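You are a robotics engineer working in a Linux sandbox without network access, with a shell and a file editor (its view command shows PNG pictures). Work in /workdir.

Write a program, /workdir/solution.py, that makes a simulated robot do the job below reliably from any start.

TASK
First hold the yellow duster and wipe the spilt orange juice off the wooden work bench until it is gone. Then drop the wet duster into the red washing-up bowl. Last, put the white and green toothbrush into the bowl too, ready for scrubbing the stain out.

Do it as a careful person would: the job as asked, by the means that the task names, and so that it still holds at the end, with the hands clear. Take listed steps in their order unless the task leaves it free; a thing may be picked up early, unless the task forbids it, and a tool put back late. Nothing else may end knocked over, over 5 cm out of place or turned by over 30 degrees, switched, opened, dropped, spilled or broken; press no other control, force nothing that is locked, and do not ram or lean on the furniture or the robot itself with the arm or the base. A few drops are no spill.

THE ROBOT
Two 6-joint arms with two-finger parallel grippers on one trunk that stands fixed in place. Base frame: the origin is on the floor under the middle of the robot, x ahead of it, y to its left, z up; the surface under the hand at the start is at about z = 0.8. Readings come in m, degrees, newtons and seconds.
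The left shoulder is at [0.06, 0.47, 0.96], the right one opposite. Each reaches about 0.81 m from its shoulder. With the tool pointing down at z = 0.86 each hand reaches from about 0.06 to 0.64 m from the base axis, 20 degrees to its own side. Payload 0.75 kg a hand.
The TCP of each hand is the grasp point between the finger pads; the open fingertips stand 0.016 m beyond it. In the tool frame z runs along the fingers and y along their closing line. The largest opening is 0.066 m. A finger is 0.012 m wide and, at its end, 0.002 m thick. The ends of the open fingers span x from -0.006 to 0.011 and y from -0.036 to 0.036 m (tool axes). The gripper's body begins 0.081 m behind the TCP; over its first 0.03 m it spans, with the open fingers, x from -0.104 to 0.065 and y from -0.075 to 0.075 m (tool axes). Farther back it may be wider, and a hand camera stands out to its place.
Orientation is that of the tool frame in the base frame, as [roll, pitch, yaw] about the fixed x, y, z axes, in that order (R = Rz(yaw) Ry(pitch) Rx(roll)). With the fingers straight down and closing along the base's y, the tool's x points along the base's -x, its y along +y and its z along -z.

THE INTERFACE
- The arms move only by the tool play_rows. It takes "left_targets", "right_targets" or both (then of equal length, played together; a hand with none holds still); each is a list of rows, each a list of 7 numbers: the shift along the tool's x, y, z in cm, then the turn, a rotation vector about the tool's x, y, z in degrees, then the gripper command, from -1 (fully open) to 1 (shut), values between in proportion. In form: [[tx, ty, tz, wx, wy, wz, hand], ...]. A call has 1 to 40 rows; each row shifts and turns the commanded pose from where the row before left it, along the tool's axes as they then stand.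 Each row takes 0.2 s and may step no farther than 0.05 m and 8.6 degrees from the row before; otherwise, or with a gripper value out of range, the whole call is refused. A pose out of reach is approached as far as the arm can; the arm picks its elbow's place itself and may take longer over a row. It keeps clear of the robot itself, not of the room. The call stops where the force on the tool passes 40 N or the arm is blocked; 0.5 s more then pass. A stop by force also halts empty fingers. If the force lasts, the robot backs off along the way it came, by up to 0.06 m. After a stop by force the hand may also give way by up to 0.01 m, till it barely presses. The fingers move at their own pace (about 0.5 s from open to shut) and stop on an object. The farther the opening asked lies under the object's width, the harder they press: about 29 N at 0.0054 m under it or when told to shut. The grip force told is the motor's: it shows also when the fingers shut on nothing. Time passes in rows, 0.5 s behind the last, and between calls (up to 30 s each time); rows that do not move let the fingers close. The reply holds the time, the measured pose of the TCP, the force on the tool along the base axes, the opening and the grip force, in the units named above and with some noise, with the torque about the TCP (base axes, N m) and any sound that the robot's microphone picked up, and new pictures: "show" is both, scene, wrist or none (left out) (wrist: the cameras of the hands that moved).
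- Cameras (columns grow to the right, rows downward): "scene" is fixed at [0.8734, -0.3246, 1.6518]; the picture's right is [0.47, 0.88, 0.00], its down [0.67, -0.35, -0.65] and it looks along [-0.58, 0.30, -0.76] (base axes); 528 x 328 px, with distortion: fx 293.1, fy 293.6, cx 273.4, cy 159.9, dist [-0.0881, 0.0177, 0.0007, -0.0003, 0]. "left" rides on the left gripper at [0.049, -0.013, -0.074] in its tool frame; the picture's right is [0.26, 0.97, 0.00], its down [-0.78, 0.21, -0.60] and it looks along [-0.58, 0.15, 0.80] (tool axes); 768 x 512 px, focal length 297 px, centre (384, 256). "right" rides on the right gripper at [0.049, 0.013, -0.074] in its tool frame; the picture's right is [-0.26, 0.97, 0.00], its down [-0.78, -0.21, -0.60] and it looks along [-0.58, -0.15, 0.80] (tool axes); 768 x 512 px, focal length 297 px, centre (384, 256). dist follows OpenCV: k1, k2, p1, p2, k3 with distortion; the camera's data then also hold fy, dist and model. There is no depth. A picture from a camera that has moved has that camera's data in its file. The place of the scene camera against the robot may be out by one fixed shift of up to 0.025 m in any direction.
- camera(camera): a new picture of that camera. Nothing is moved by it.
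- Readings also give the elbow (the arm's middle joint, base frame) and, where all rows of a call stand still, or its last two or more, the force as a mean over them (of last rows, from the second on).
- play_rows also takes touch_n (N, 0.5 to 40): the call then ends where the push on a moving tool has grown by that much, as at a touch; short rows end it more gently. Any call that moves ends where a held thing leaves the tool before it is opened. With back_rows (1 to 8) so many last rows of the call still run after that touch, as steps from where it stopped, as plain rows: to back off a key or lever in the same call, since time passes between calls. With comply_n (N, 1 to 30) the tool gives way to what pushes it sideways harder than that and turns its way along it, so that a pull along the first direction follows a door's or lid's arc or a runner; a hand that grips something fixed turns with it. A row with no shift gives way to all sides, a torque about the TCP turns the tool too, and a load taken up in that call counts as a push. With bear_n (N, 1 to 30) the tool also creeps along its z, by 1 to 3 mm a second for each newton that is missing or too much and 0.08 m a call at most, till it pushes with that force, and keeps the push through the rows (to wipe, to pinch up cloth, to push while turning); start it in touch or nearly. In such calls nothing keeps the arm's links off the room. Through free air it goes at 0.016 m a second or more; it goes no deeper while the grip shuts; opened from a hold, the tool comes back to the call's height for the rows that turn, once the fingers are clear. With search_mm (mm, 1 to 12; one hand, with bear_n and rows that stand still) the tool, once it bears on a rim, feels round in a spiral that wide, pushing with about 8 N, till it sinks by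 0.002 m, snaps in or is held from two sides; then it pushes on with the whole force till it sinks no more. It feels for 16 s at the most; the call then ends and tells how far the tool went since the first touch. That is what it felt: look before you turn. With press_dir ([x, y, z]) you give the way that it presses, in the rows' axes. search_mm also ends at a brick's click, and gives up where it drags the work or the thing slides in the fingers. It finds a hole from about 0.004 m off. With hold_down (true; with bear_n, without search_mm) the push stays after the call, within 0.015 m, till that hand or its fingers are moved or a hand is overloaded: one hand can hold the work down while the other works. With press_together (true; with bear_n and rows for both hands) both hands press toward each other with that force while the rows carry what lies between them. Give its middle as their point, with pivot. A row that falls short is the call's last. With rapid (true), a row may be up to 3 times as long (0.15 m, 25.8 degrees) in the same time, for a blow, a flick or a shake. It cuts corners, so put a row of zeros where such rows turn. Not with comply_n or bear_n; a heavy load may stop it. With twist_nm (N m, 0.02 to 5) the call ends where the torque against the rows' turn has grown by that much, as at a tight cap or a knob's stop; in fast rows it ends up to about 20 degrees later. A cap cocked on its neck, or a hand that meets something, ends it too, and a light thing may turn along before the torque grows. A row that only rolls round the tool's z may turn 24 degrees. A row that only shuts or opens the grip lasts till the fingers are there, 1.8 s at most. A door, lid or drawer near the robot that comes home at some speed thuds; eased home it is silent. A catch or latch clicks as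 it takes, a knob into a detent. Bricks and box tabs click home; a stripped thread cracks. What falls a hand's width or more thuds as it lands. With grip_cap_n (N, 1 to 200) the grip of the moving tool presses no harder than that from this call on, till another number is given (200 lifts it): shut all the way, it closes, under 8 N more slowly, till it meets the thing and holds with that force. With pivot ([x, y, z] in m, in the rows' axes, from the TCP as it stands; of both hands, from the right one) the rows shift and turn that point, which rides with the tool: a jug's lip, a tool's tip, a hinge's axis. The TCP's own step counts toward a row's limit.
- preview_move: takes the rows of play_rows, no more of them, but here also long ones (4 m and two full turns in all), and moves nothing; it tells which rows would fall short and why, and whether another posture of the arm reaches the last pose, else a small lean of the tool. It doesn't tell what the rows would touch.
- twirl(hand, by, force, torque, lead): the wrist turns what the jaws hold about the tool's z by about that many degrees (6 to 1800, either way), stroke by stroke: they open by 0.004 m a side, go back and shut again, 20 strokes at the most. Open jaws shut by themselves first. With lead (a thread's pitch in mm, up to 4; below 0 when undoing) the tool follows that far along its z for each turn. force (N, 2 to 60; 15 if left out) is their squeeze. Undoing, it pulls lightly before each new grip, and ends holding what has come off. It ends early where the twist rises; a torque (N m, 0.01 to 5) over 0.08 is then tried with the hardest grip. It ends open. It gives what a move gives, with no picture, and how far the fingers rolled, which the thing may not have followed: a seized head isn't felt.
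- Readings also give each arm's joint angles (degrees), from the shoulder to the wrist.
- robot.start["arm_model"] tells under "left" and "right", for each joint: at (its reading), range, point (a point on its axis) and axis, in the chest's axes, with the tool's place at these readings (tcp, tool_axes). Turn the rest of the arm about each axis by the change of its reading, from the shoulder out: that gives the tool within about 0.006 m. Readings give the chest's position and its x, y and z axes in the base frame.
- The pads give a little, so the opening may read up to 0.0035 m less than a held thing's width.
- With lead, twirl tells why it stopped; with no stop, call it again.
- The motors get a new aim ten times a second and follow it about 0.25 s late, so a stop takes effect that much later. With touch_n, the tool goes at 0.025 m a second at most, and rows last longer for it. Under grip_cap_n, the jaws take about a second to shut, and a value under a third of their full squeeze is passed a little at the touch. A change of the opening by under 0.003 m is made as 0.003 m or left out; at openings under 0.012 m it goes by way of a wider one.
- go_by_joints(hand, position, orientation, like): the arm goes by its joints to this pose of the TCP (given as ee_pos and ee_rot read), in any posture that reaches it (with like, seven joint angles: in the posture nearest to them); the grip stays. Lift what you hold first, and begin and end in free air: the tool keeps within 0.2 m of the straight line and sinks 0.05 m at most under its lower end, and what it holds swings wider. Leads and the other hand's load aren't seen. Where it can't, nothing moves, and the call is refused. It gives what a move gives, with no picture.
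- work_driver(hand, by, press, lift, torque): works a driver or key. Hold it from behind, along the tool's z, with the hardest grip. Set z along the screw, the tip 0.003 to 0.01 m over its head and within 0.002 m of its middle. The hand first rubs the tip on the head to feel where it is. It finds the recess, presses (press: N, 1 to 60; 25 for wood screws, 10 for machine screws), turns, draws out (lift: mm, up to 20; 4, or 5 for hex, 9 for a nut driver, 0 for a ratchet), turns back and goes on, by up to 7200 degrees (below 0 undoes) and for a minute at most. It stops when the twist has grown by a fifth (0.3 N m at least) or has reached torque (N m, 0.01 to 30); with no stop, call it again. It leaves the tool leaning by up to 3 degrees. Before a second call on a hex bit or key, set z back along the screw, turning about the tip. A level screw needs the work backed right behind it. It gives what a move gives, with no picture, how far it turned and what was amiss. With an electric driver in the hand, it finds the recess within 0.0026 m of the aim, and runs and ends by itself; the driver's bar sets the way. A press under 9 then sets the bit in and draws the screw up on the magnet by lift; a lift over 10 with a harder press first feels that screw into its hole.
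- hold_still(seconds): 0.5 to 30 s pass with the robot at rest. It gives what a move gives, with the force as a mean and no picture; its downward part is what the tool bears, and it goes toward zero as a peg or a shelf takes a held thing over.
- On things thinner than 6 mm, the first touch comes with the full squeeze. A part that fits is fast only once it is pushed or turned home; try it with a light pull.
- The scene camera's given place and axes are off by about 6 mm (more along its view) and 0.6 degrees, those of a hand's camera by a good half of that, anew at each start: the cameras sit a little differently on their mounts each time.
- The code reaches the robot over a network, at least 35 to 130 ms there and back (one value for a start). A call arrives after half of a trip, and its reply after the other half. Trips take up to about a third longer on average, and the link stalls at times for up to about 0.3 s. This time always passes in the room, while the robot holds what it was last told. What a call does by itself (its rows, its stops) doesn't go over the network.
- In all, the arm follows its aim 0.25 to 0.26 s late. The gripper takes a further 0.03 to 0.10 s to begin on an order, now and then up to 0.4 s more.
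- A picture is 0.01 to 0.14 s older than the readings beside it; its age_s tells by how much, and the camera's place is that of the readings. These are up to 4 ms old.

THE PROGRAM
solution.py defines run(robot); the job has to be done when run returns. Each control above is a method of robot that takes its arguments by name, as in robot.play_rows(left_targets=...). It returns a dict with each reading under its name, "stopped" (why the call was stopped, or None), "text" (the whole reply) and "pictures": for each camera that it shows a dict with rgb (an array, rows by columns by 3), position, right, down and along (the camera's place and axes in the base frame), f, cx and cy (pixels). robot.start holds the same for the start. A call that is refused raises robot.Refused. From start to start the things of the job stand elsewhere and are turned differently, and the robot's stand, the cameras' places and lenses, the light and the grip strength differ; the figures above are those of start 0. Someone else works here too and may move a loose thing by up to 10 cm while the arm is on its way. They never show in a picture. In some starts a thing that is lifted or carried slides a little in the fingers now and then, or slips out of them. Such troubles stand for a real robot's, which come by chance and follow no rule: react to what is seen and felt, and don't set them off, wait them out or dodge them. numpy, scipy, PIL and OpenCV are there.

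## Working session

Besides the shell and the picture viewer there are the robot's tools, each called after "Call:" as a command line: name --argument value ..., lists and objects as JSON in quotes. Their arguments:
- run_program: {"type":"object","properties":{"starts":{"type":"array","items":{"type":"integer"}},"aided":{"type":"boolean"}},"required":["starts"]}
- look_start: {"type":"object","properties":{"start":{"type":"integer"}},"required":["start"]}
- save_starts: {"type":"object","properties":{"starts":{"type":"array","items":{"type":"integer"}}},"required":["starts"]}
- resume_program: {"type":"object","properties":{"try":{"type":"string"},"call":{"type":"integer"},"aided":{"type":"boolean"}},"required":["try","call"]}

Start 0 reads:
time: 0.0
left_ee_pos: [0.2726, 0.0997, 1.1365]
left_ee_rot: [179.5, -0.3, 179.9]
left_wrist_force: [0.4, 1.2, -0.3]
left_ft_torque: [-0.01, -0.04, -0.02]
left_width: 0.066
left_finger_force: 0.0
left_joint angles: [60.1, 18.1, 0.0, 50.5, 0.0, 112.1, 60.0]
left_elbow: [0.1349, 0.34, 1.2272]
right_ee_pos: [0.2569, -0.135, 1.1369]
right_ee_rot: [-179.5, -0.2, 180.0]
right_wrist_force: [-0.8, 0.9, 1.0]
right_ft_torque: [0.05, 0.01, 0.02]
right_width: 0.066
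right_finger_force: 0.0
right_joint angles: [59.6, 8.7, 0.0, 64.0, -0.1, 107.9, 59.5]
right_elbow: [0.113, -0.38, 1.248]
chest position: [0.0001, -0.0001, 0.9599]
chest axes: [[1.0, -0.0002, 0.0], [0.0002, 1.0, 0.0], [0.0, 0.0, 1.0]]
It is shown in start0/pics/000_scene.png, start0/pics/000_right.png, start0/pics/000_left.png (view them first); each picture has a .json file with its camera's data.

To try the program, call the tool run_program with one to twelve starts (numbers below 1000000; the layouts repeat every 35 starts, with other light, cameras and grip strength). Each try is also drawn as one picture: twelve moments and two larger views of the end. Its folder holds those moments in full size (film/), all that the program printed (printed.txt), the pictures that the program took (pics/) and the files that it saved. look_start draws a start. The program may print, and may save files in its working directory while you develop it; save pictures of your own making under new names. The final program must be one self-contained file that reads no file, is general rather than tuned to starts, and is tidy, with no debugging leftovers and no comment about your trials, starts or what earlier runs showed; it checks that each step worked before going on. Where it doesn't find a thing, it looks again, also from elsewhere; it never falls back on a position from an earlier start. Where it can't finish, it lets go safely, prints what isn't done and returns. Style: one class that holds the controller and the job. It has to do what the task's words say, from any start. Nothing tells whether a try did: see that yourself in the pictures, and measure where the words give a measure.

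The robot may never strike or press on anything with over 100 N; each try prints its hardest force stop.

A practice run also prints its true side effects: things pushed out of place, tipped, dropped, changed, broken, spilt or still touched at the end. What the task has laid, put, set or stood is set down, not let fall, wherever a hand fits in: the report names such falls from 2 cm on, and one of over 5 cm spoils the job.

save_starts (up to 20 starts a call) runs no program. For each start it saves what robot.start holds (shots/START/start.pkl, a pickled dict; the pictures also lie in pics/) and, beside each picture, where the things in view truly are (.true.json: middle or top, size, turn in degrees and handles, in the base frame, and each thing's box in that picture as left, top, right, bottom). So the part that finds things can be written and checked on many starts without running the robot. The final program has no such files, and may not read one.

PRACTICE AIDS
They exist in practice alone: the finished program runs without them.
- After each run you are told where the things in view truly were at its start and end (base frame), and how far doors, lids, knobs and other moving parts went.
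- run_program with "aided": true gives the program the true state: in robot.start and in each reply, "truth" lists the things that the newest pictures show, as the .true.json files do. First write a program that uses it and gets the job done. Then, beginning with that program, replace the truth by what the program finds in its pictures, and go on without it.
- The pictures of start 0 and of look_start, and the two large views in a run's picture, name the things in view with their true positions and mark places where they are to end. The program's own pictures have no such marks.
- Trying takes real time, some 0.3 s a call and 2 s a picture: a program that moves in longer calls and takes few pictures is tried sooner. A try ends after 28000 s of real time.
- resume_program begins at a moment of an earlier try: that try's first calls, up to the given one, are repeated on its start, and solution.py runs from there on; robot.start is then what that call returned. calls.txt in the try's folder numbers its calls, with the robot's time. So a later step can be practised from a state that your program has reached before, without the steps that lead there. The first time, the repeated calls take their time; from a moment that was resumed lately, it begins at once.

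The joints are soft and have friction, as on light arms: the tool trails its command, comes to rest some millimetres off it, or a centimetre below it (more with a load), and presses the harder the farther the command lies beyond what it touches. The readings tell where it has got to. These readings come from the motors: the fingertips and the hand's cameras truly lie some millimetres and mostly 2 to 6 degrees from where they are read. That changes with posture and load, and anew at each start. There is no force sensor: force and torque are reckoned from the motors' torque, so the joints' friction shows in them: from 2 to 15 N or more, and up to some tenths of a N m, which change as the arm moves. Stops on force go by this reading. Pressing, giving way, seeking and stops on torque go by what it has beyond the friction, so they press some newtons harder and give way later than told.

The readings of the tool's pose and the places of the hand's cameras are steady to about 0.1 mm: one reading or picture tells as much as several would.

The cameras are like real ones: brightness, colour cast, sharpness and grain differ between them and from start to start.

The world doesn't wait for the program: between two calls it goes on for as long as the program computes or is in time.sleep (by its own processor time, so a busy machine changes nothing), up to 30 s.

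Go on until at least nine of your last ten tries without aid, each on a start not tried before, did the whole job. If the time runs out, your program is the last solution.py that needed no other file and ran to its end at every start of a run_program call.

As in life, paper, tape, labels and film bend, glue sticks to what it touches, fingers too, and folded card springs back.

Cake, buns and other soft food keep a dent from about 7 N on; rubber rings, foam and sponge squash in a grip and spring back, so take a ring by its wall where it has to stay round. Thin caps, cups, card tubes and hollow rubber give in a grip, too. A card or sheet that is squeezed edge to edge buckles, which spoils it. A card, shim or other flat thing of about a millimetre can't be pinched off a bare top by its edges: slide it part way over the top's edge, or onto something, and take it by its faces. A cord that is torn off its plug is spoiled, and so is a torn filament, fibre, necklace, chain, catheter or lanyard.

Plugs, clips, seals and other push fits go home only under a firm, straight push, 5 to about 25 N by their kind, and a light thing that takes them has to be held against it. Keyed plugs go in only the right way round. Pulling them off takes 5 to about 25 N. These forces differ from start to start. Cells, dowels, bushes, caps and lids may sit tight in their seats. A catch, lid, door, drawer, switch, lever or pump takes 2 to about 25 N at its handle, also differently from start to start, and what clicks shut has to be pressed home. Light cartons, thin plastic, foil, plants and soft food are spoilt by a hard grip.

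```bash
cd /workdir; ls -laR . | head -50; cat start0/pics/*.json; nproc; free -g; python3 -c "import cv2, scipy, numpy; print(cv2.__version__, scipy.__version__, numpy.__version__)"
```

```text
.:
total 16
drwxr-xr-x  4 agent agent 4096 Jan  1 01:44 .
drwxr-xr-x 22 root  root  4096 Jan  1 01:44 ..
drwxr-xr-x  2 agent agent 4096 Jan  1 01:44 pics
drwxr-xr-x  3 agent agent 4096 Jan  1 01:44 start0

./pics:
total 8
drwxr-xr-x 2 agent agent 4096 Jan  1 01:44 .
drwxr-xr-x 4 agent agent 4096 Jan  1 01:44 ..

./start0:
total 12
drwxr-xr-x 3 agent agent 4096 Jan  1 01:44 .
drwxr-xr-x 4 agent agent 4096 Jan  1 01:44 ..
drwxr-xr-x 2 agent agent 4096 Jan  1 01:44 pics

./start0/pics:
total 1308
drwxr-xr-x 2 agent agent   4096 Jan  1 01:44 .
drwxr-xr-x 3 agent agent   4096 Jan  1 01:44 ..
-rw-r--r-- 1 agent agent    197 Jan  1  1970 000_left.json
-rw-r--r-- 1 agent agent 448515 Jan  1  1970 000_left.png
-rw-r--r-- 1 agent agent    200 Jan  1  1970 000_right.json
-rw-r--r-- 1 agent agent 632228 Jan  1  1970 000_right.png
-rw-r--r-- 1 agent agent    276 Jan  1  1970 000_scene.json
-rw-r--r-- 1 agent agent 233117 Jan  1  1970 000_scene.png
{"position": [0.2243, 0.0862, 1.2114], "right": [-0.255, 0.9669, 0.0089], "down": [0.7793, 0.2001, 0.5939], "along": [0.5724, 0.1584, -0.8045], "f": 297.0, "cx": 384.0, "cy": 256.0, "age_s": 0.119}{"position": [0.2093, -0.1218, 1.2101], "right": [0.2565, 0.9665, -0.0114], "down": [0.7776, -0.1994, 0.5963], "along": [0.574, -0.1618, -0.8027], "f": 297.0, "cx": 384.0, "cy": 256.0, "age_s": 0.104}{"position": [0.8734, -0.3246, 1.6518], "right": [0.4672, 0.8842, 0.0], "down": [0.6704, -0.3542, -0.652], "along": [-0.5765, 0.3046, -0.7582], "f": 293.1, "cx": 273.4, "cy": 159.9, "fy": 293.6, "dist": [-0.0881, 0.0177, 0.0007, -0.0003, 0], "model": "radial",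 "age_s": 0.128}2
               total        used        free      shared  buff/cache   available
Mem:               3           0           3           0           0           3
Swap:              0           0           0
4.12.0 1.16.1 2.3.5
```

View /workdir/start0/pics/000_scene.png

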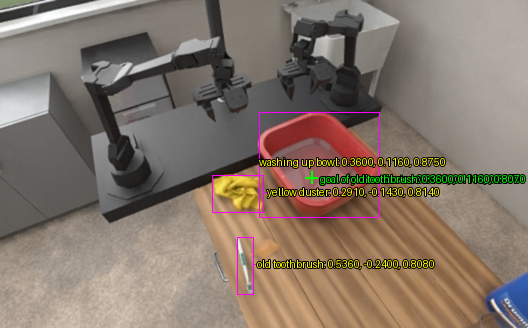

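View /workdir/start0/pics/000_right.png

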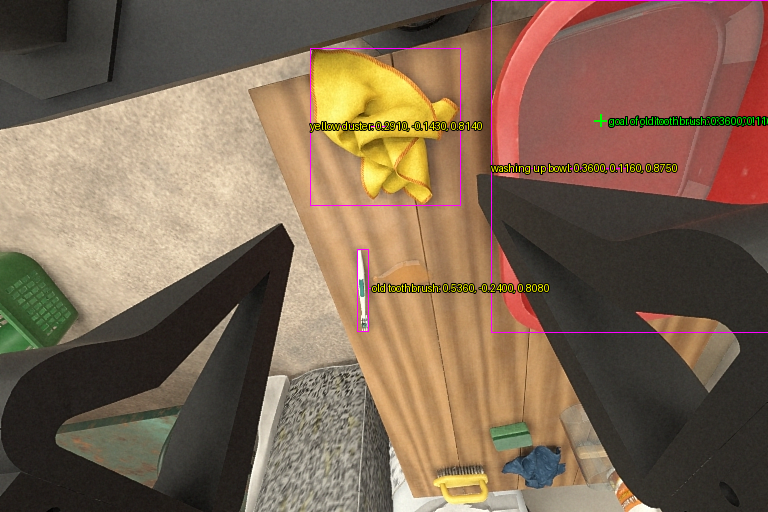

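View /workdir/start0/pics/000_left.png

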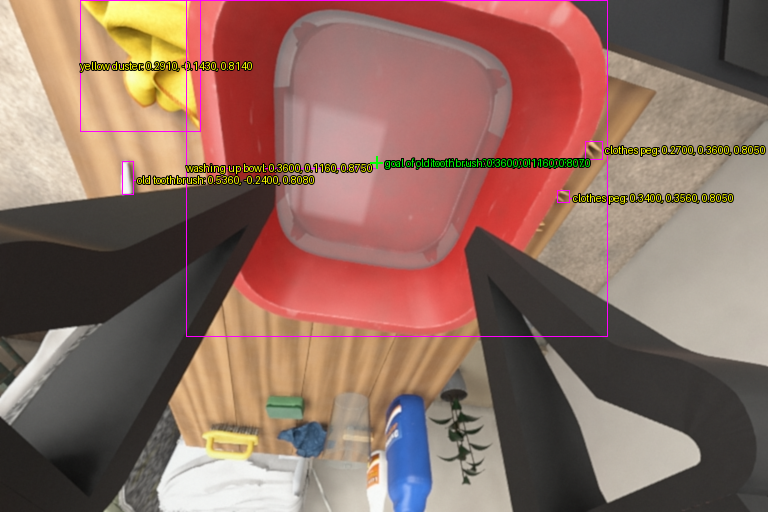

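Call:
save_starts --starts '[0,1,2,3,4,5,6,7,8,9,10,11,12,13,14,15,16,17,18,19]'

```text
shots/0: start.pkl, pics/000_scene.true.json, pics/000_right.true.json, pics/000_left.true.json
shots/1: start.pkl, pics/000_scene.true.json, pics/000_right.true.json, pics/000_left.true.json
shots/2: start.pkl, pics/000_scene.true.json, pics/000_right.true.json, pics/000_left.true.json
shots/3: start.pkl, pics/000_scene.true.json, pics/000_right.true.json, pics/000_left.true.json
shots/4: start.pkl, pics/000_scene.true.json, pics/000_right.true.json, pics/000_left.true.json
shots/5: start.pkl, pics/000_scene.true.json, pics/000_right.true.json, pics/000_left.true.json
shots/6: start.pkl, pics/000_scene.true.json, pics/000_right.true.json, pics/000_left.true.json
shots/7: start.pkl, pics/000_scene.true.json, pics/000_right.true.json, pics/000_left.true.json
shots/8: start.pkl, pics/000_scene.true.json, pics/000_right.true.json, pics/000_left.true.json
shots/9: start.pkl, pics/000_scene.true.json, pics/000_right.true.json, pics/000_left.true.json
shots/10: start.pkl, pics/000_scene.true.json, pics/000_right.true.json, pics/000_left.true.json
shots/11: start.pkl, pics/000_scene.true.json, pics/000_right.true.json, pics/000_left.true.json
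shots/12: start.pkl, pics/000_scene.true.json, pics/000_right.true.json, pics/000_left.true.json
shots/13: start.pkl, pics/000_scene.true.json, pics/000_right.true.json, pics/000_left.true.json
shots/14: start.pkl, pics/000_scene.true.json, pics/000_right.true.json, pics/000_left.true.json
shots/15: start.pkl, pics/000_scene.true.json, pics/000_right.true.json, pics/000_left.true.json
shots/16: start.pkl, pics/000_scene.true.json, pics/000_right.true.json, pics/000_left.true.json
shots/17: start.pkl, pics/000_scene.true.json, pics/000_right.true.json, pics/000_left.true.json
shots/18: start.pkl, pics/000_scene.true.json, pics/000_right.true.json, pics/000_left.true.json
shots/19: start.pkl, pics/000_scene.true.json, pics/000_right.true.json, pics/000_left.true.json
```

```bash
cd /workdir; ls shots/0 shots/0/pics; cat shots/0/pics/*.true.json; python3 -c "
import pickle,numpy as np
d=pickle.load(open('shots/0/start.pkl','rb'))
for k,v in d.items():
    if k=='pictures':
        for c,p in v.items(): print(c,{a:(b if a!='rgb' else b.shape) for a,b in p.items()})
    else: print(k,repr(v))
"
```

```text
shots/0:
pics
start.pkl

shots/0/pics:
000_left.json
000_left.png
000_left.true.json
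000_right.json
000_right.png
000_right.true.json
000_scene.json
000_scene.png
000_scene.true.json
{"time_s": 0.0, "things": [{"name": "yellow duster", "centre": [0.291, -0.143, 0.814], "corners": [[0.394, -0.111, 0.802], [0.276, -0.047, 0.801], [0.176, -0.209, 0.788], [0.251, -0.229, 0.804]], "top_z": 0.849, "own_corners": [[0.394, -0.111, 0.802], [0.368, -0.18, 0.81], [0.176, -0.209, 0.788], [0.276, -0.047, 0.801]], "lies_open": 0.32, "box": [80, 0, 200, 131]}, {"name": "washing up bowl", "centre": [0.36, 0.116, 0.875], "size": [0.36, 0.32, 0.15], "yaw": -177.0, "tilt": 0, "foot_top_z": [0.8, 0.95], "box": [186, 0, 607, 336]}, {"name": "old toothbrush", "centre": [0.536, -0.24, 0.808], "size": [0.178, 0.012, 0.016], "yaw": -11.0, "tilt": 0, "foot_top_z": [0.8, 0.816], "box": [122, 161, 133, 194]}, {"name": "clothes peg", "centre": [0.27, 0.36, 0.805], "size": [0.072, 0.012, 0.01], "yaw": -111.0, "tilt": 0, "foot_top_z": [0.8, 0.81], "box": [585, 141, 602, 159]}, {"name": "clothes peg", "centre": [0.34, 0.356, 0.805], "size": [0.072, 0.012, 0.01], "yaw": -103.0, "tilt": 0, "foot_top_z": [0.8, 0.81], "box": [557, 190, 569, 202]}]}{"time_s": 0.0, "things": [{"name": "yellow duster", "centre": [0.291, -0.143, 0.814], "corners": [[0.394, -0.111, 0.802], [0.276, -0.047, 0.801], [0.176, -0.209, 0.788], [0.251, -0.229, 0.804]], "top_z": 0.849, "own_corners": [[0.394, -0.111, 0.802], [0.368, -0.18, 0.81], [0.176, -0.209, 0.788], [0.276, -0.047, 0.801]], "lies_open": 0.32, "box": [310, 48, 460, 205]}, {"name": "washing up bowl", "centre": [0.36, 0.116, 0.875], "size": [0.36, 0.32, 0.15], "yaw": -177.0, "tilt": 0, "foot_top_z": [0.8, 0.95], "box": [491, 0, 768, 332]}, {"name": "old toothbrush", "centre": [0.536, -0.24, 0.808], "size": [0.178, 0.012, 0.016], "yaw": -11.0, "tilt": 0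, "foot_top_z": [0.8, 0.816], "box": [357, 249, 368, 331]}, {"name": "clothes peg", "centre": [0.27, 0.36, 0.805], "size": [0.072, 0.012, 0.01], "yaw": -111.0, "tilt": 0, "foot_top_z": [0.8, 0.81]}, {"name": "clothes peg", "centre": [0.34, 0.356, 0.805], "size": [0.072, 0.012, 0.01], "yaw": -103.0, "tilt": 0, "foot_top_z": [0.8, 0.81]}]}{"time_s": 0.0, "things": [{"name": "yellow duster", "centre": [0.291, -0.143, 0.814], "corners": [[0.394, -0.111, 0.802], [0.276, -0.047, 0.801], [0.176, -0.209, 0.788], [0.251, -0.229, 0.804]], "top_z": 0.849, "own_corners": [[0.394, -0.111, 0.802], [0.368, -0.18, 0.81], [0.176, -0.209, 0.788], [0.276, -0.047, 0.801]], "lies_open": 0.32, "box": [212, 175, 263, 212]}, {"name": "washing up bowl", "centre": [0.36, 0.116, 0.875], "size": [0.36, 0.32, 0.15], "yaw": -177.0, "tilt": 0, "foot_top_z": [0.8, 0.95], "box": [259, 112, 379, 217]}, {"name": "old toothbrush", "centre": [0.536, -0.24, 0.808], "size": [0.178, 0.012, 0.016], "yaw": -11.0, "tilt": 0, "foot_top_z": [0.8, 0.816], "box": [237, 237, 253, 294]}, {"name": "clothes peg", "centre": [0.27, 0.36, 0.805], "size": [0.072, 0.012, 0.01], "yaw": -111.0, "tilt": 0, "foot_top_z": [0.8, 0.81]}, {"name": "clothes peg", "centre": [0.34, 0.356, 0.805], "size": [0.072, 0.012, 0.01], "yaw": -103.0, "tilt": 0, "foot_top_z": [0.8, 0.81]}]}stopped None
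text 'time: 0.0\nleft_ee_pos: [0.2726, 0.0997, 1.1365]\nleft_ee_rot: [179.5, -0.3, 179.9]\nleft_wrist_force: [0.4, 1.2, -0.3]\nleft_ft_torque: [-0.01, -0.04, -0.02]\nleft_width: 0.066\nleft_finger_force: 0.0\nleft_joint angles: [60.1, 18.1, 0.0, 50.5, 0.0, 112.1, 60.0]\nleft_elbow: [0.1349, 0.34, 1.2272]\nright_ee_pos: [0.2569, -0.135, 1.1369]\nright_ee_rot: [-179.5, -0.2, 180.0]\nright_wrist_force: [-0.8, 0.9, 1.0]\nright_ft_torque: [0.05, 0.01, 0.02]\nright_width: 0.066\nright_finger_force: 0.0\nright_joint angles: [59.6, 8.7, 0.0, 64.0, -0.1, 107.9, 59.5]\nright_elbow: [0.113, -0.38, 1.248]\nchest position: [0.0001, -0.0001, 0.9599]\nchest axes: [[1.0, -0.0002, 0.0], [0.0002, 1.0, 0.0], [0.0, 0.0, 1.0]]'
time 0.0
left_ee_pos [0.2726, 0.0997, 1.1365]
left_ee_rot [179.5, -0.3, 179.9]
left_wrist_force [0.4, 1.2, -0.3]
left_ft_torque [-0.01, -0.04, -0.02]
left_width 0.066
left_finger_force 0.0
left_joint angles [60.1, 18.1, 0.0, 50.5, 0.0, 112.1, 60.0]
left_elbow [0.1349, 0.34, 1.2272]
right_ee_pos [0.2569, -0.135, 1.1369]
right_ee_rot [-179.5, -0.2, 180.0]
right_wrist_force [-0.8, 0.9, 1.0]
right_ft_torque [0.05, 0.01, 0.02]
right_width 0.066
right_finger_force 0.0
right_joint angles [59.6, 8.7, 0.0, 64.0, -0.1, 107.9, 59.5]
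right_elbow [0.113, -0.38, 1.248]
chest position [0.0001, -0.0001, 0.9599]
chest axes [[1.0, -0.0002, 0.0], [0.0002, 1.0, 0.0], [0.0, 0.0, 1.0]]
scene {'position': array([ 0.8734, -0.3246,  1.6518]), 'right': array([0.4672, 0.8842, 0.    ]), 'down': array([ 0.6704, -0.3542, -0.652 ]), 'along': array([-0.5765,  0.3046, -0.7582]), 'f': 293.1, 'cx': 273.4, 'cy': 159.9, 'fy': 293.6, 'dist': array([-0.0881,  0.0177,  0.0007, -0.0003,  0.    ]), 'model': 'radial', 'age_s': 0.128, 'rgb': (328, 528, 3)}
right {'position': array([ 0.2093, -0.1218,  1.2101]), 'right': array([ 0.2565,  0.9665, -0.0114]), 'down': array([ 0.7776, -0.1994,  0.5963]), 'along': array([ 0.574 , -0.1618, -0.8027]), 'f': 297.0, 'cx': 384.0, 'cy': 256.0, 'age_s': 0.104, 'rgb': (512, 768, 3)}
left {'position': array([0.2243, 0.0862, 1.2114]), 'right': array([-0.255 ,  0.9669,  0.0089]), 'down': array([0.7793, 0.2001, 0.5939]), 'along': array([ 0.5724,  0.1584, -0.8045]), 'f': 297.0, 'cx': 384.0, 'cy': 256.0, 'age_s': 0.119, 'rgb': (512, 768, 3)}
arm_model {'left': {'at': [60.12, 18.11, 0.0, 50.46, 0.04, 112.08, 60.03], 'range': [[-175.0, 175.0], [-104.0, 70.0], [0.0, 0.0], [2.0, 178.0], [-175.0, 175.0], [-105.0, 126.0], [-175.0, 175.0]], 'point': [[0.06, 0.47, -0.048], [0.06, 0.47, 0.0], [0.06, 0.47, 0.0], [0.1347, 0.3401, 0.2666], [0.2274, 0.1786, 0.3397], [0.2738, 0.0979, 0.3762], [0.2731, 0.0989, 0.2715]], 'axis': [[0.0, 0.0, -1.0], [0.8671, 0.4982, 0.0], [0.0, 0.0, 0.0], [0.8671, 0.4982, 0.0], [-0.4637, 0.8071, -0.3654], [0.8672, 0.498, -0.0006], [0.0062, -0.0096, 0.9999]], 'slides': [False, False, False, False, False, False, False], 'tcp': [0.2726, 0.0998, 0.1765], 'tool_axes': [[-1.0, 0.001, 0.0054], [0.001, 1.0, 0.0095], [-0.0054, 0.0096, -0.9999]]}, 'right': {'at': [59.58, 8.68, 0.0, 64.02, -0.07, 107.88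, 59.53], 'range': [[-175.0, 175.0], [-104.0, 70.0], [0.0, 0.0], [2.0, 178.0], [-175.0, 175.0], [-105.0, 126.0], [-175.0, 175.0]], 'point': [[0.06, -0.47, -0.0481], [0.06, -0.47, 0.0], [0.06, -0.47, 0.0], [0.1127, -0.3802, 0.2876], [0.2094, -0.2155, 0.347], [0.2578, -0.1332, 0.3768], [0.2573, -0.1342, 0.272]], 'axis': [[0.0, 0.0, 1.0], [-0.8623, 0.5063, 0.0], [0.0, 0.0, 0.0], [-0.8623, 0.5063, 0.0], [0.4834, 0.8233, 0.2974], [-0.8622, 0.5066, -0.0012], [-0.0042, -0.0094, -0.9999]], 'slides': [False, False, False, False, False, False, False], 'tcp': [0.257, -0.135, 0.177], 'tool_axes': [[-1.0, 0.0004, 0.0034], [0.0003, 1.0, -0.0094], [-0.0034, -0.0094, -1.0]]}}
```

Call:
save_starts --starts '[20,21,22,23,24,25,26,27,28,29,30,31,32,33,34,35,36,37,38,39]'

```text
shots/20: start.pkl, pics/000_scene.true.json, pics/000_right.true.json, pics/000_left.true.json
shots/21: start.pkl, pics/000_scene.true.json, pics/000_right.true.json, pics/000_left.true.json
shots/22: start.pkl, pics/000_scene.true.json, pics/000_right.true.json, pics/000_left.true.json
shots/23: start.pkl, pics/000_scene.true.json, pics/000_right.true.json, pics/000_left.true.json
shots/24: start.pkl, pics/000_scene.true.json, pics/000_right.true.json, pics/000_left.true.json
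shots/25: start.pkl, pics/000_scene.true.json, pics/000_right.true.json, pics/000_left.true.json
shots/26: start.pkl, pics/000_scene.true.json, pics/000_right.true.json, pics/000_left.true.json
shots/27: start.pkl, pics/000_scene.true.json, pics/000_right.true.json, pics/000_left.true.json
shots/28: start.pkl, pics/000_scene.true.json, pics/000_right.true.json, pics/000_left.true.json
shots/29: start.pkl, pics/000_scene.true.json, pics/000_right.true.json, pics/000_left.true.json
shots/30: start.pkl, pics/000_scene.true.json, pics/000_right.true.json, pics/000_left.true.json
shots/31: start.pkl, pics/000_scene.true.json, pics/000_right.true.json, pics/000_left.true.json
shots/32: start.pkl, pics/000_scene.true.json, pics/000_right.true.json, pics/000_left.true.json
shots/33: start.pkl, pics/000_scene.true.json, pics/000_right.true.json, pics/000_left.true.json
shots/34: start.pkl, pics/000_scene.true.json, pics/000_right.true.json, pics/000_left.true.json
shots/35: start.pkl, pics/000_scene.true.json, pics/000_right.true.json, pics/000_left.true.json
shots/36: start.pkl, pics/000_scene.true.json, pics/000_right.true.json, pics/000_left.true.json
shots/37: start.pkl, pics/000_scene.true.json, pics/000_right.true.json, pics/000_left.true.json
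shots/38: start.pkl, pics/000_scene.true.json, pics/000_right.true.json, pics/000_left.true.json
shots/39: start.pkl, pics/000_scene.true.json, pics/000_right.true.json, pics/000_left.true.json
```

```bash
cd /workdir; mkdir -p dev; cat > dev/mont.py <<'E'
import pickle,numpy as np,cv2,sys,json
def load(i): return pickle.load(open(f'/workdir/shots/{i}/start.pkl','rb'))
def truth(i): return json.load(open(f'/workdir/shots/{i}/pics/000_scene.true.json'))['things']
def montage(ims,cols):
    h=max(i.shape[0] for i in ims);w=max(i.shape[1] for i in ims)
    rows=(len(ims)+cols-1)//cols
    M=np.zeros((rows*h,cols*w,3),np.uint8)
    for k,im in enumerate(ims): M[k//cols*h:k//cols*h+im.shape[0],k%cols*w:k%cols*w+im.shape[1]]=im
    return M
if __name__=='__main__':
  for g in range(3):
    ims=[]
    for i in range(g*12,g*12+12):
        im=load(i)['pictures']['scene']['rgb'][:,:,::-1].copy()
        cv2.putText(im,str(i),(5,20),0,0.7,(0,255,0),2); ims.append(im)
    cv2.imwrite(f'dev/m{g}.png',montage(ims,3))
  for i in range(40):
    d=load(i);T=truth(i)
    s=f"{i} cam{d['pictures']['scene']['position'].round(2)} L{d['left_ee_pos']} R{d['right_ee_pos']}\n    "
    for t in T:
        if t['name']=='yellow duster': s+=f" D{t['centre']} top{t['top_z']} op{t['lies_open']}"
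        elif t['name']=='washing up bowl': s+=f" B{t['centre']} {t['size']} y{t['yaw']}"
        elif t['name']=='old toothbrush': s+=f" T{t['centre']} y{t['yaw']}"
        else: s+=f" {t['name']}{t['centre'][:2]}"
    print(s)
E
python3 dev/mont.py
```

```text
0 cam[ 0.87 -0.32  1.65] L[0.2726, 0.0997, 1.1365] R[0.2569, -0.135, 1.1369]
     D[0.291, -0.143, 0.814] top0.849 op0.32 B[0.36, 0.116, 0.875] [0.36, 0.32, 0.15] y-177.0 T[0.536, -0.24, 0.808] y-11.0 clothes peg[0.27, 0.36] clothes peg[0.34, 0.356]
1 cam[ 1.   -0.42  1.54] L[0.2571, 0.1345, 1.16] R[0.2622, -0.1235, 1.1361]
     D[0.291, -0.093, 0.814] top0.849 op0.32 B[0.368, 0.185, 0.875] [0.36, 0.32, 0.15] y3.0 T[0.649, -0.194, 0.808] y167.0
2 cam[ 0.74 -0.49  1.62] L[0.3049, 0.1819, 1.1363] R[0.2687, -0.1093, 1.1365]
     D[0.291, -0.093, 0.814] top0.849 op0.32 B[0.42, 0.17, 0.875] [0.36, 0.32, 0.15] y-90.0 T[0.624, -0.145, 0.808] y-96.0 clothes peg[0.27, 0.41]
3 cam[0.68 0.56 1.75] L[0.2652, 0.1184, 1.16] R[0.2783, -0.0842, 1.1356]
     D[0.391, -0.093, 0.814] top0.849 op0.32 B[0.548, 0.175, 0.875] [0.36, 0.32, 0.15] y-179.0 T[0.699, -0.198, 0.808] y-1.0
4 cam[ 0.68 -0.52  1.75] L[0.2743, 0.0964, 1.1362] R[0.3102, -0.1712, 1.1371]
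     D[0.291, -0.143, 0.814] top0.849 op0.32 B[0.42, 0.12, 0.875] [0.36, 0.32, 0.15] y-90.0 T[0.676, -0.226, 0.808] y-137.0 clothes peg[0.27, 0.36]
5 cam[0.46 0.64 1.66] L[0.2815, 0.0712, 1.1355] R[0.3064, -0.1771, 1.1367]
     D[0.341, -0.143, 0.814] top0.849 op0.32 B[0.572, 0.108, 0.875] [0.36, 0.32, 0.15] y-179.0 T[0.665, -0.256, 0.808] y-2.0 clothes peg[0.32, 0.36]
6 cam[ 1.   -0.21  1.66] L[0.3037, 0.1832, 1.1371] R[0.2681, -0.112, 1.1366]
     D[0.341, -0.093, 0.814] top0.849 op0.32 B[0.476, 0.184, 0.875] [0.36, 0.32, 0.15] y1.0 T[0.677, -0.163, 0.808] y-83.0 clothes peg[0.32, 0.41] clothes peg[0.39, 0.406]
7 cam[0.99 0.25 1.57] L[0.2688, 0.1094, 1.1356] R[0.2748, -0.0927, 1.1362]
     D[0.291, -0.093, 0.814] top0.849 op0.32 B[0.42, 0.17, 0.875] [0.36, 0.32, 0.15] y-90.0 T[0.485, -0.226, 0.808] y15.0 clothes peg[0.27, 0.41] clothes peg[0.34, 0.406]
8 cam[1.51 0.17 1.65] L[0.2682, 0.1118, 1.136] R[0.2779, -0.0842, 1.1356]
     D[0.291, -0.093, 0.814] top0.849 op0.32 B[0.389, 0.167, 0.875] [0.36, 0.32, 0.15] y4.0 T[0.679, -0.168, 0.808] y-118.0 clothes peg[0.27, 0.41] clothes peg[0.34, 0.406]
9 cam[ 0.94 -0.17  1.72] L[0.267, 0.116, 1.1361] R[0.2734, -0.0965, 1.1353]
     D[0.391, -0.093, 0.814] top0.849 op0.32 B[0.52, 0.17, 0.875] [0.36, 0.32, 0.15] y-90.0 T[0.649, -0.175, 0.808] y-3.0
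10 cam[1.22 0.16 1.49] L[0.2726, 0.1009, 1.136] R[0.3073, -0.1754, 1.1364]
     D[0.341, -0.143, 0.814] top0.849 op0.32 B[0.47, 0.12, 0.875] [0.36, 0.32, 0.15] y-90.0 T[0.679, -0.233, 0.808] y169.0 clothes peg[0.32, 0.36] clothes peg[0.39, 0.356]
11 cam[1.15 0.   1.62] L[0.2724, 0.1006, 1.1357] R[0.307, -0.1771, 1.1367]
     D[0.341, -0.143, 0.814] top0.849 op0.32 B[0.47, 0.12, 0.875] [0.36, 0.32, 0.15] y-90.0 T[0.696, -0.232, 0.808] y124.0 clothes peg[0.32, 0.36] clothes peg[0.39, 0.356]
12 cam[ 0.96 -0.64  1.95] L[0.2788, 0.081, 1.1354] R[0.2599, -0.127, 1.1365]
     D[0.291, -0.143, 0.814] top0.849 op0.32 B[0.42, 0.12, 0.875] [0.36, 0.32, 0.15] y-90.0 T[0.653, -0.217, 0.808] y75.0 clothes peg[0.27, 0.36]
13 cam[0.92 0.49 1.7 ] L[0.2995, 0.1901, 1.1373] R[0.2837, -0.0619, 1.1352]
     D[0.291, -0.043, 0.814] top0.849 op0.32 B[0.42, 0.22, 0.875] [0.36, 0.32, 0.15] y-90.0 T[0.66, -0.145, 0.808] y-1.0 clothes peg[0.34, 0.456] clothes peg[0.27, 0.46] clothes peg[0.41, 0.452]
14 cam[ 0.25 -0.68  1.59] L[0.2725, 0.1002, 1.1365] R[0.2671, -0.113, 1.136]
     D[0.291, -0.143, 0.814] top0.849 op0.32 B[0.374, 0.12, 0.875] [0.36, 0.32, 0.15] y3.0 T[0.572, -0.264, 0.808] y-169.0 clothes peg[0.27, 0.36]
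15 cam[ 0.63 -0.31  1.75] L[0.2997, 0.1894, 1.1369] R[0.2837, -0.0628, 1.136]
     D[0.291, -0.043, 0.814] top0.849 op0.32 B[0.436, 0.222, 0.875] [0.36, 0.32, 0.15] y-5.0 T[0.606, -0.082, 0.808] y96.0 clothes peg[0.27, 0.46]
16 cam[ 0.89 -0.2   1.76] L[0.311, 0.1703, 1.1363] R[0.2745, -0.094, 1.1358]
     D[0.291, -0.093, 0.814] top0.849 op0.32 B[0.42, 0.17, 0.875] [0.36, 0.32, 0.15] y-90.0 T[0.657, -0.189, 0.808] y177.0 clothes peg[0.27, 0.41]
17 cam[0.2  0.62 1.68] L[0.2658, 0.1169, 1.1592] R[0.3082, -0.1746, 1.1369]
     D[0.291, -0.143, 0.814] top0.849 op0.32 B[0.42, 0.12, 0.875] [0.36, 0.32, 0.15] y-90.0 T[0.637, -0.265, 0.808] y-29.0 clothes peg[0.27, 0.36] clothes peg[0.34, 0.356] clothes peg[0.41, 0.352]
18 cam[ 0.66 -0.55  1.68] L[0.2657, 0.1168, 1.1361] R[0.2708, -0.1051, 1.1362]
     D[0.291, -0.093, 0.814] top0.849 op0.32 B[0.409, 0.166, 0.875] [0.36, 0.32, 0.15] y-176.0 T[0.661, -0.2, 0.808] y16.0 clothes peg[0.27, 0.41] clothes peg[0.34, 0.406]
19 cam[ 0.28 -0.59  1.52] L[0.3103, 0.1716, 1.1368] R[0.2804, -0.0764, 1.1362]
     D[0.291, -0.043, 0.814] top0.849 op0.32 B[0.42, 0.22, 0.875] [0.36, 0.32, 0.15] y-90.0 T[0.602, -0.064, 0.808] y-94.0 clothes peg[0.27, 0.46]
20 cam[ 1.13 -0.15  1.53] L[0.3003, 0.4699, 1.1584] R[0.3043, -0.1823, 1.1368]
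     D[0.291, -0.193, 0.814] top0.849 op0.32 B[0.462, 0.06, 0.875] [0.36, 0.32, 0.15] y2.0 T[0.467, -0.333, 0.808] y9.0 clothes peg[0.27, 0.31] clothes peg[0.34, 0.306] clothes peg[0.41, 0.302]
21 cam[1.37 0.16 1.68] L[0.2663, 0.1163, 1.1362] R[0.2746, -0.0945, 1.1362]
     D[0.291, -0.093, 0.814] top0.849 op0.32 B[0.42, 0.17, 0.875] [0.36, 0.32, 0.15] y-90.0 T[0.504, -0.206, 0.808] y-180.0 clothes peg[0.27, 0.41] clothes peg[0.34, 0.406]
22 cam[ 0.45 -0.82  1.48] L[0.2734, 0.0979, 1.1355] R[0.2623, -0.1229, 1.1365]
     D[0.341, -0.143, 0.814] top0.849 op0.32 B[0.575, 0.13, 0.875] [0.36, 0.32, 0.15] y-177.0 T[0.703, -0.246, 0.808] y-127.0 clothes peg[0.32, 0.36] clothes peg[0.39, 0.356]
23 cam[ 0.86 -0.43  1.56] L[0.2617, 0.126, 1.1361] R[0.2647, -0.119, 1.1371]
     D[0.291, -0.093, 0.814] top0.849 op0.32 B[0.42, 0.17, 0.875] [0.36, 0.32, 0.15] y-90.0 T[0.525, -0.202, 0.808] y-158.0 clothes peg[0.27, 0.41]
24 cam[ 0.91 -0.28  1.66] L[0.2718, 0.102, 1.1362] R[0.2667, -0.114, 1.1366]
     D[0.341, -0.143, 0.814] top0.849 op0.32 B[0.495, 0.133, 0.875] [0.36, 0.32, 0.15] y0.0 T[0.525, -0.279, 0.808] y-6.0 clothes peg[0.32, 0.36] clothes peg[0.39, 0.356]
25 cam[1.   0.64 1.96] L[0.31, 0.3369, 1.1814] R[0.3008, -0.4699, 1.1584]
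     D[0.291, 0.507, 0.814] top0.849 op0.32 B[0.42, 0.77, 0.875] [0.36, 0.32, 0.15] y-90.0 T[0.634, 0.498, 0.808] y-75.0
26 cam[0.89 0.29 1.78] L[0.2562, 0.137, 1.1613] R[0.2604, -0.128, 1.1364]
     D[0.291, -0.093, 0.814] top0.849 op0.32 B[0.397, 0.164, 0.875] [0.36, 0.32, 0.15] y-2.0 T[0.645, -0.241, 0.808] y-175.0
27 cam[ 1.03 -0.11  1.62] L[0.3109, 0.17, 1.1368] R[0.2731, -0.0975, 1.1359]
     D[0.291, -0.093, 0.814] top0.849 op0.32 B[0.42, 0.17, 0.875] [0.36, 0.32, 0.15] y-90.0 T[0.593, -0.179, 0.808] y1.0 clothes peg[0.27, 0.41]
28 cam[1.09 0.38 1.48] L[0.2665, 0.1153, 1.1369] R[0.2613, -0.127, 1.1363]
     D[0.291, -0.093, 0.814] top0.849 op0.32 B[0.426, 0.182, 0.875] [0.36, 0.32, 0.15] y-1.0 T[0.646, -0.181, 0.808] y-80.0 clothes peg[0.27, 0.41] clothes peg[0.34, 0.406]
29 cam[0.94 0.2  1.69] L[0.282, 0.0698, 1.1354] R[0.3011, -0.1863, 1.1366]
     D[0.291, -0.143, 0.814] top0.849 op0.32 B[0.412, 0.131, 0.875] [0.36, 0.32, 0.15] y0.0 T[0.574, -0.252, 0.808] y-177.0 clothes peg[0.27, 0.36] clothes peg[0.34, 0.356]
30 cam[ 0.72 -0.61  1.46] L[0.2668, 0.1148, 1.1363] R[0.2712, -0.1035, 1.1362]
     D[0.291, -0.093, 0.814] top0.849 op0.32 B[0.42, 0.17, 0.875] [0.36, 0.32, 0.15] y-90.0 T[0.628, -0.107, 0.808] y66.0 clothes peg[0.27, 0.41]
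31 cam[ 1.11 -0.15  1.63] L[0.397, 0.4705, 1.1343] R[0.2582, -0.1322, 1.137]
     D[0.291, -0.193, 0.814] top0.849 op0.32 B[0.42, 0.07, 0.875] [0.36, 0.32, 0.15] y-90.0 T[0.658, -0.225, 0.808] y-105.0 clothes peg[0.41, 0.302] clothes peg[0.34, 0.306] clothes peg[0.27, 0.31]
32 cam[1.31 0.24 1.84] L[0.2696, 0.1082, 1.1361] R[0.3059, -0.1788, 1.1368]
     D[0.341, -0.143, 0.814] top0.849 op0.32 B[0.511, 0.107, 0.875] [0.36, 0.32, 0.15] y-179.0 T[0.661, -0.231, 0.808] y-97.0 clothes peg[0.32, 0.36] clothes peg[0.39, 0.356]
33 cam[ 0.99 -0.24  1.61] L[0.3045, 0.182, 1.1365] R[0.2804, -0.0744, 1.1361]
     D[0.291, -0.093, 0.814] top0.849 op0.32 B[0.42, 0.17, 0.875] [0.36, 0.32, 0.15] y-90.0 T[0.634, -0.139, 0.808] y75.0 clothes peg[0.27, 0.41]
34 cam[ 0.98 -0.3   1.65] L[0.3036, 0.1829, 1.1371] R[0.2802, -0.0775, 1.1359]
     D[0.291, -0.093, 0.814] top0.849 op0.32 B[0.42, 0.17, 0.875] [0.36, 0.32, 0.15] y-90.0 T[0.668, -0.17, 0.808] y-6.0 clothes peg[0.27, 0.41]
35 cam[1.06 0.03 1.54] L[0.2802, 0.0754, 1.136] R[0.2683, -0.1109, 1.1362]
     D[0.291, -0.143, 0.814] top0.849 op0.32 B[0.36, 0.116, 0.875] [0.36, 0.32, 0.15] y-177.0 T[0.536, -0.24, 0.808] y-11.0 clothes peg[0.27, 0.36] clothes peg[0.34, 0.356]
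36 cam[ 1.11 -0.06  1.61] L[0.2582, 0.1329, 1.1362] R[0.2654, -0.1168, 1.1361]
     D[0.291, -0.093, 0.814] top0.849 op0.32 B[0.368, 0.185, 0.875] [0.36, 0.32, 0.15] y3.0 T[0.649, -0.194, 0.808] y167.0 clothes peg[0.41, 0.402]
37 cam[ 1.29 -0.48  1.65] L[0.3076, 0.1765, 1.1369] R[0.2749, -0.0933, 1.1361]
     D[0.291, -0.093, 0.814] top0.849 op0.32 B[0.42, 0.17, 0.875] [0.36, 0.32, 0.15] y-90.0 T[0.624, -0.145, 0.808] y-96.0 clothes peg[0.27, 0.41]
38 cam[ 1.13 -0.25  1.57] L[0.2576, 0.1334, 1.1371] R[0.2777, -0.0845, 1.1355]
     D[0.391, -0.093, 0.814] top0.849 op0.32 B[0.548, 0.175, 0.875] [0.36, 0.32, 0.15] y-179.0 T[0.699, -0.198, 0.808] y-1.0 clothes peg[0.37, 0.41]
39 cam[1.04 0.2  1.69] L[0.2745, 0.0956, 1.1361] R[0.2669, -0.1132, 1.1367]
     D[0.291, -0.143, 0.814] top0.849 op0.32 B[0.42, 0.12, 0.875] [0.36, 0.32, 0.15] y-90.0 T[0.676, -0.226, 0.808] y-137.0 clothes peg[0.27, 0.36] clothes peg[0.34, 0.356] clothes peg[0.41, 0.352]
```

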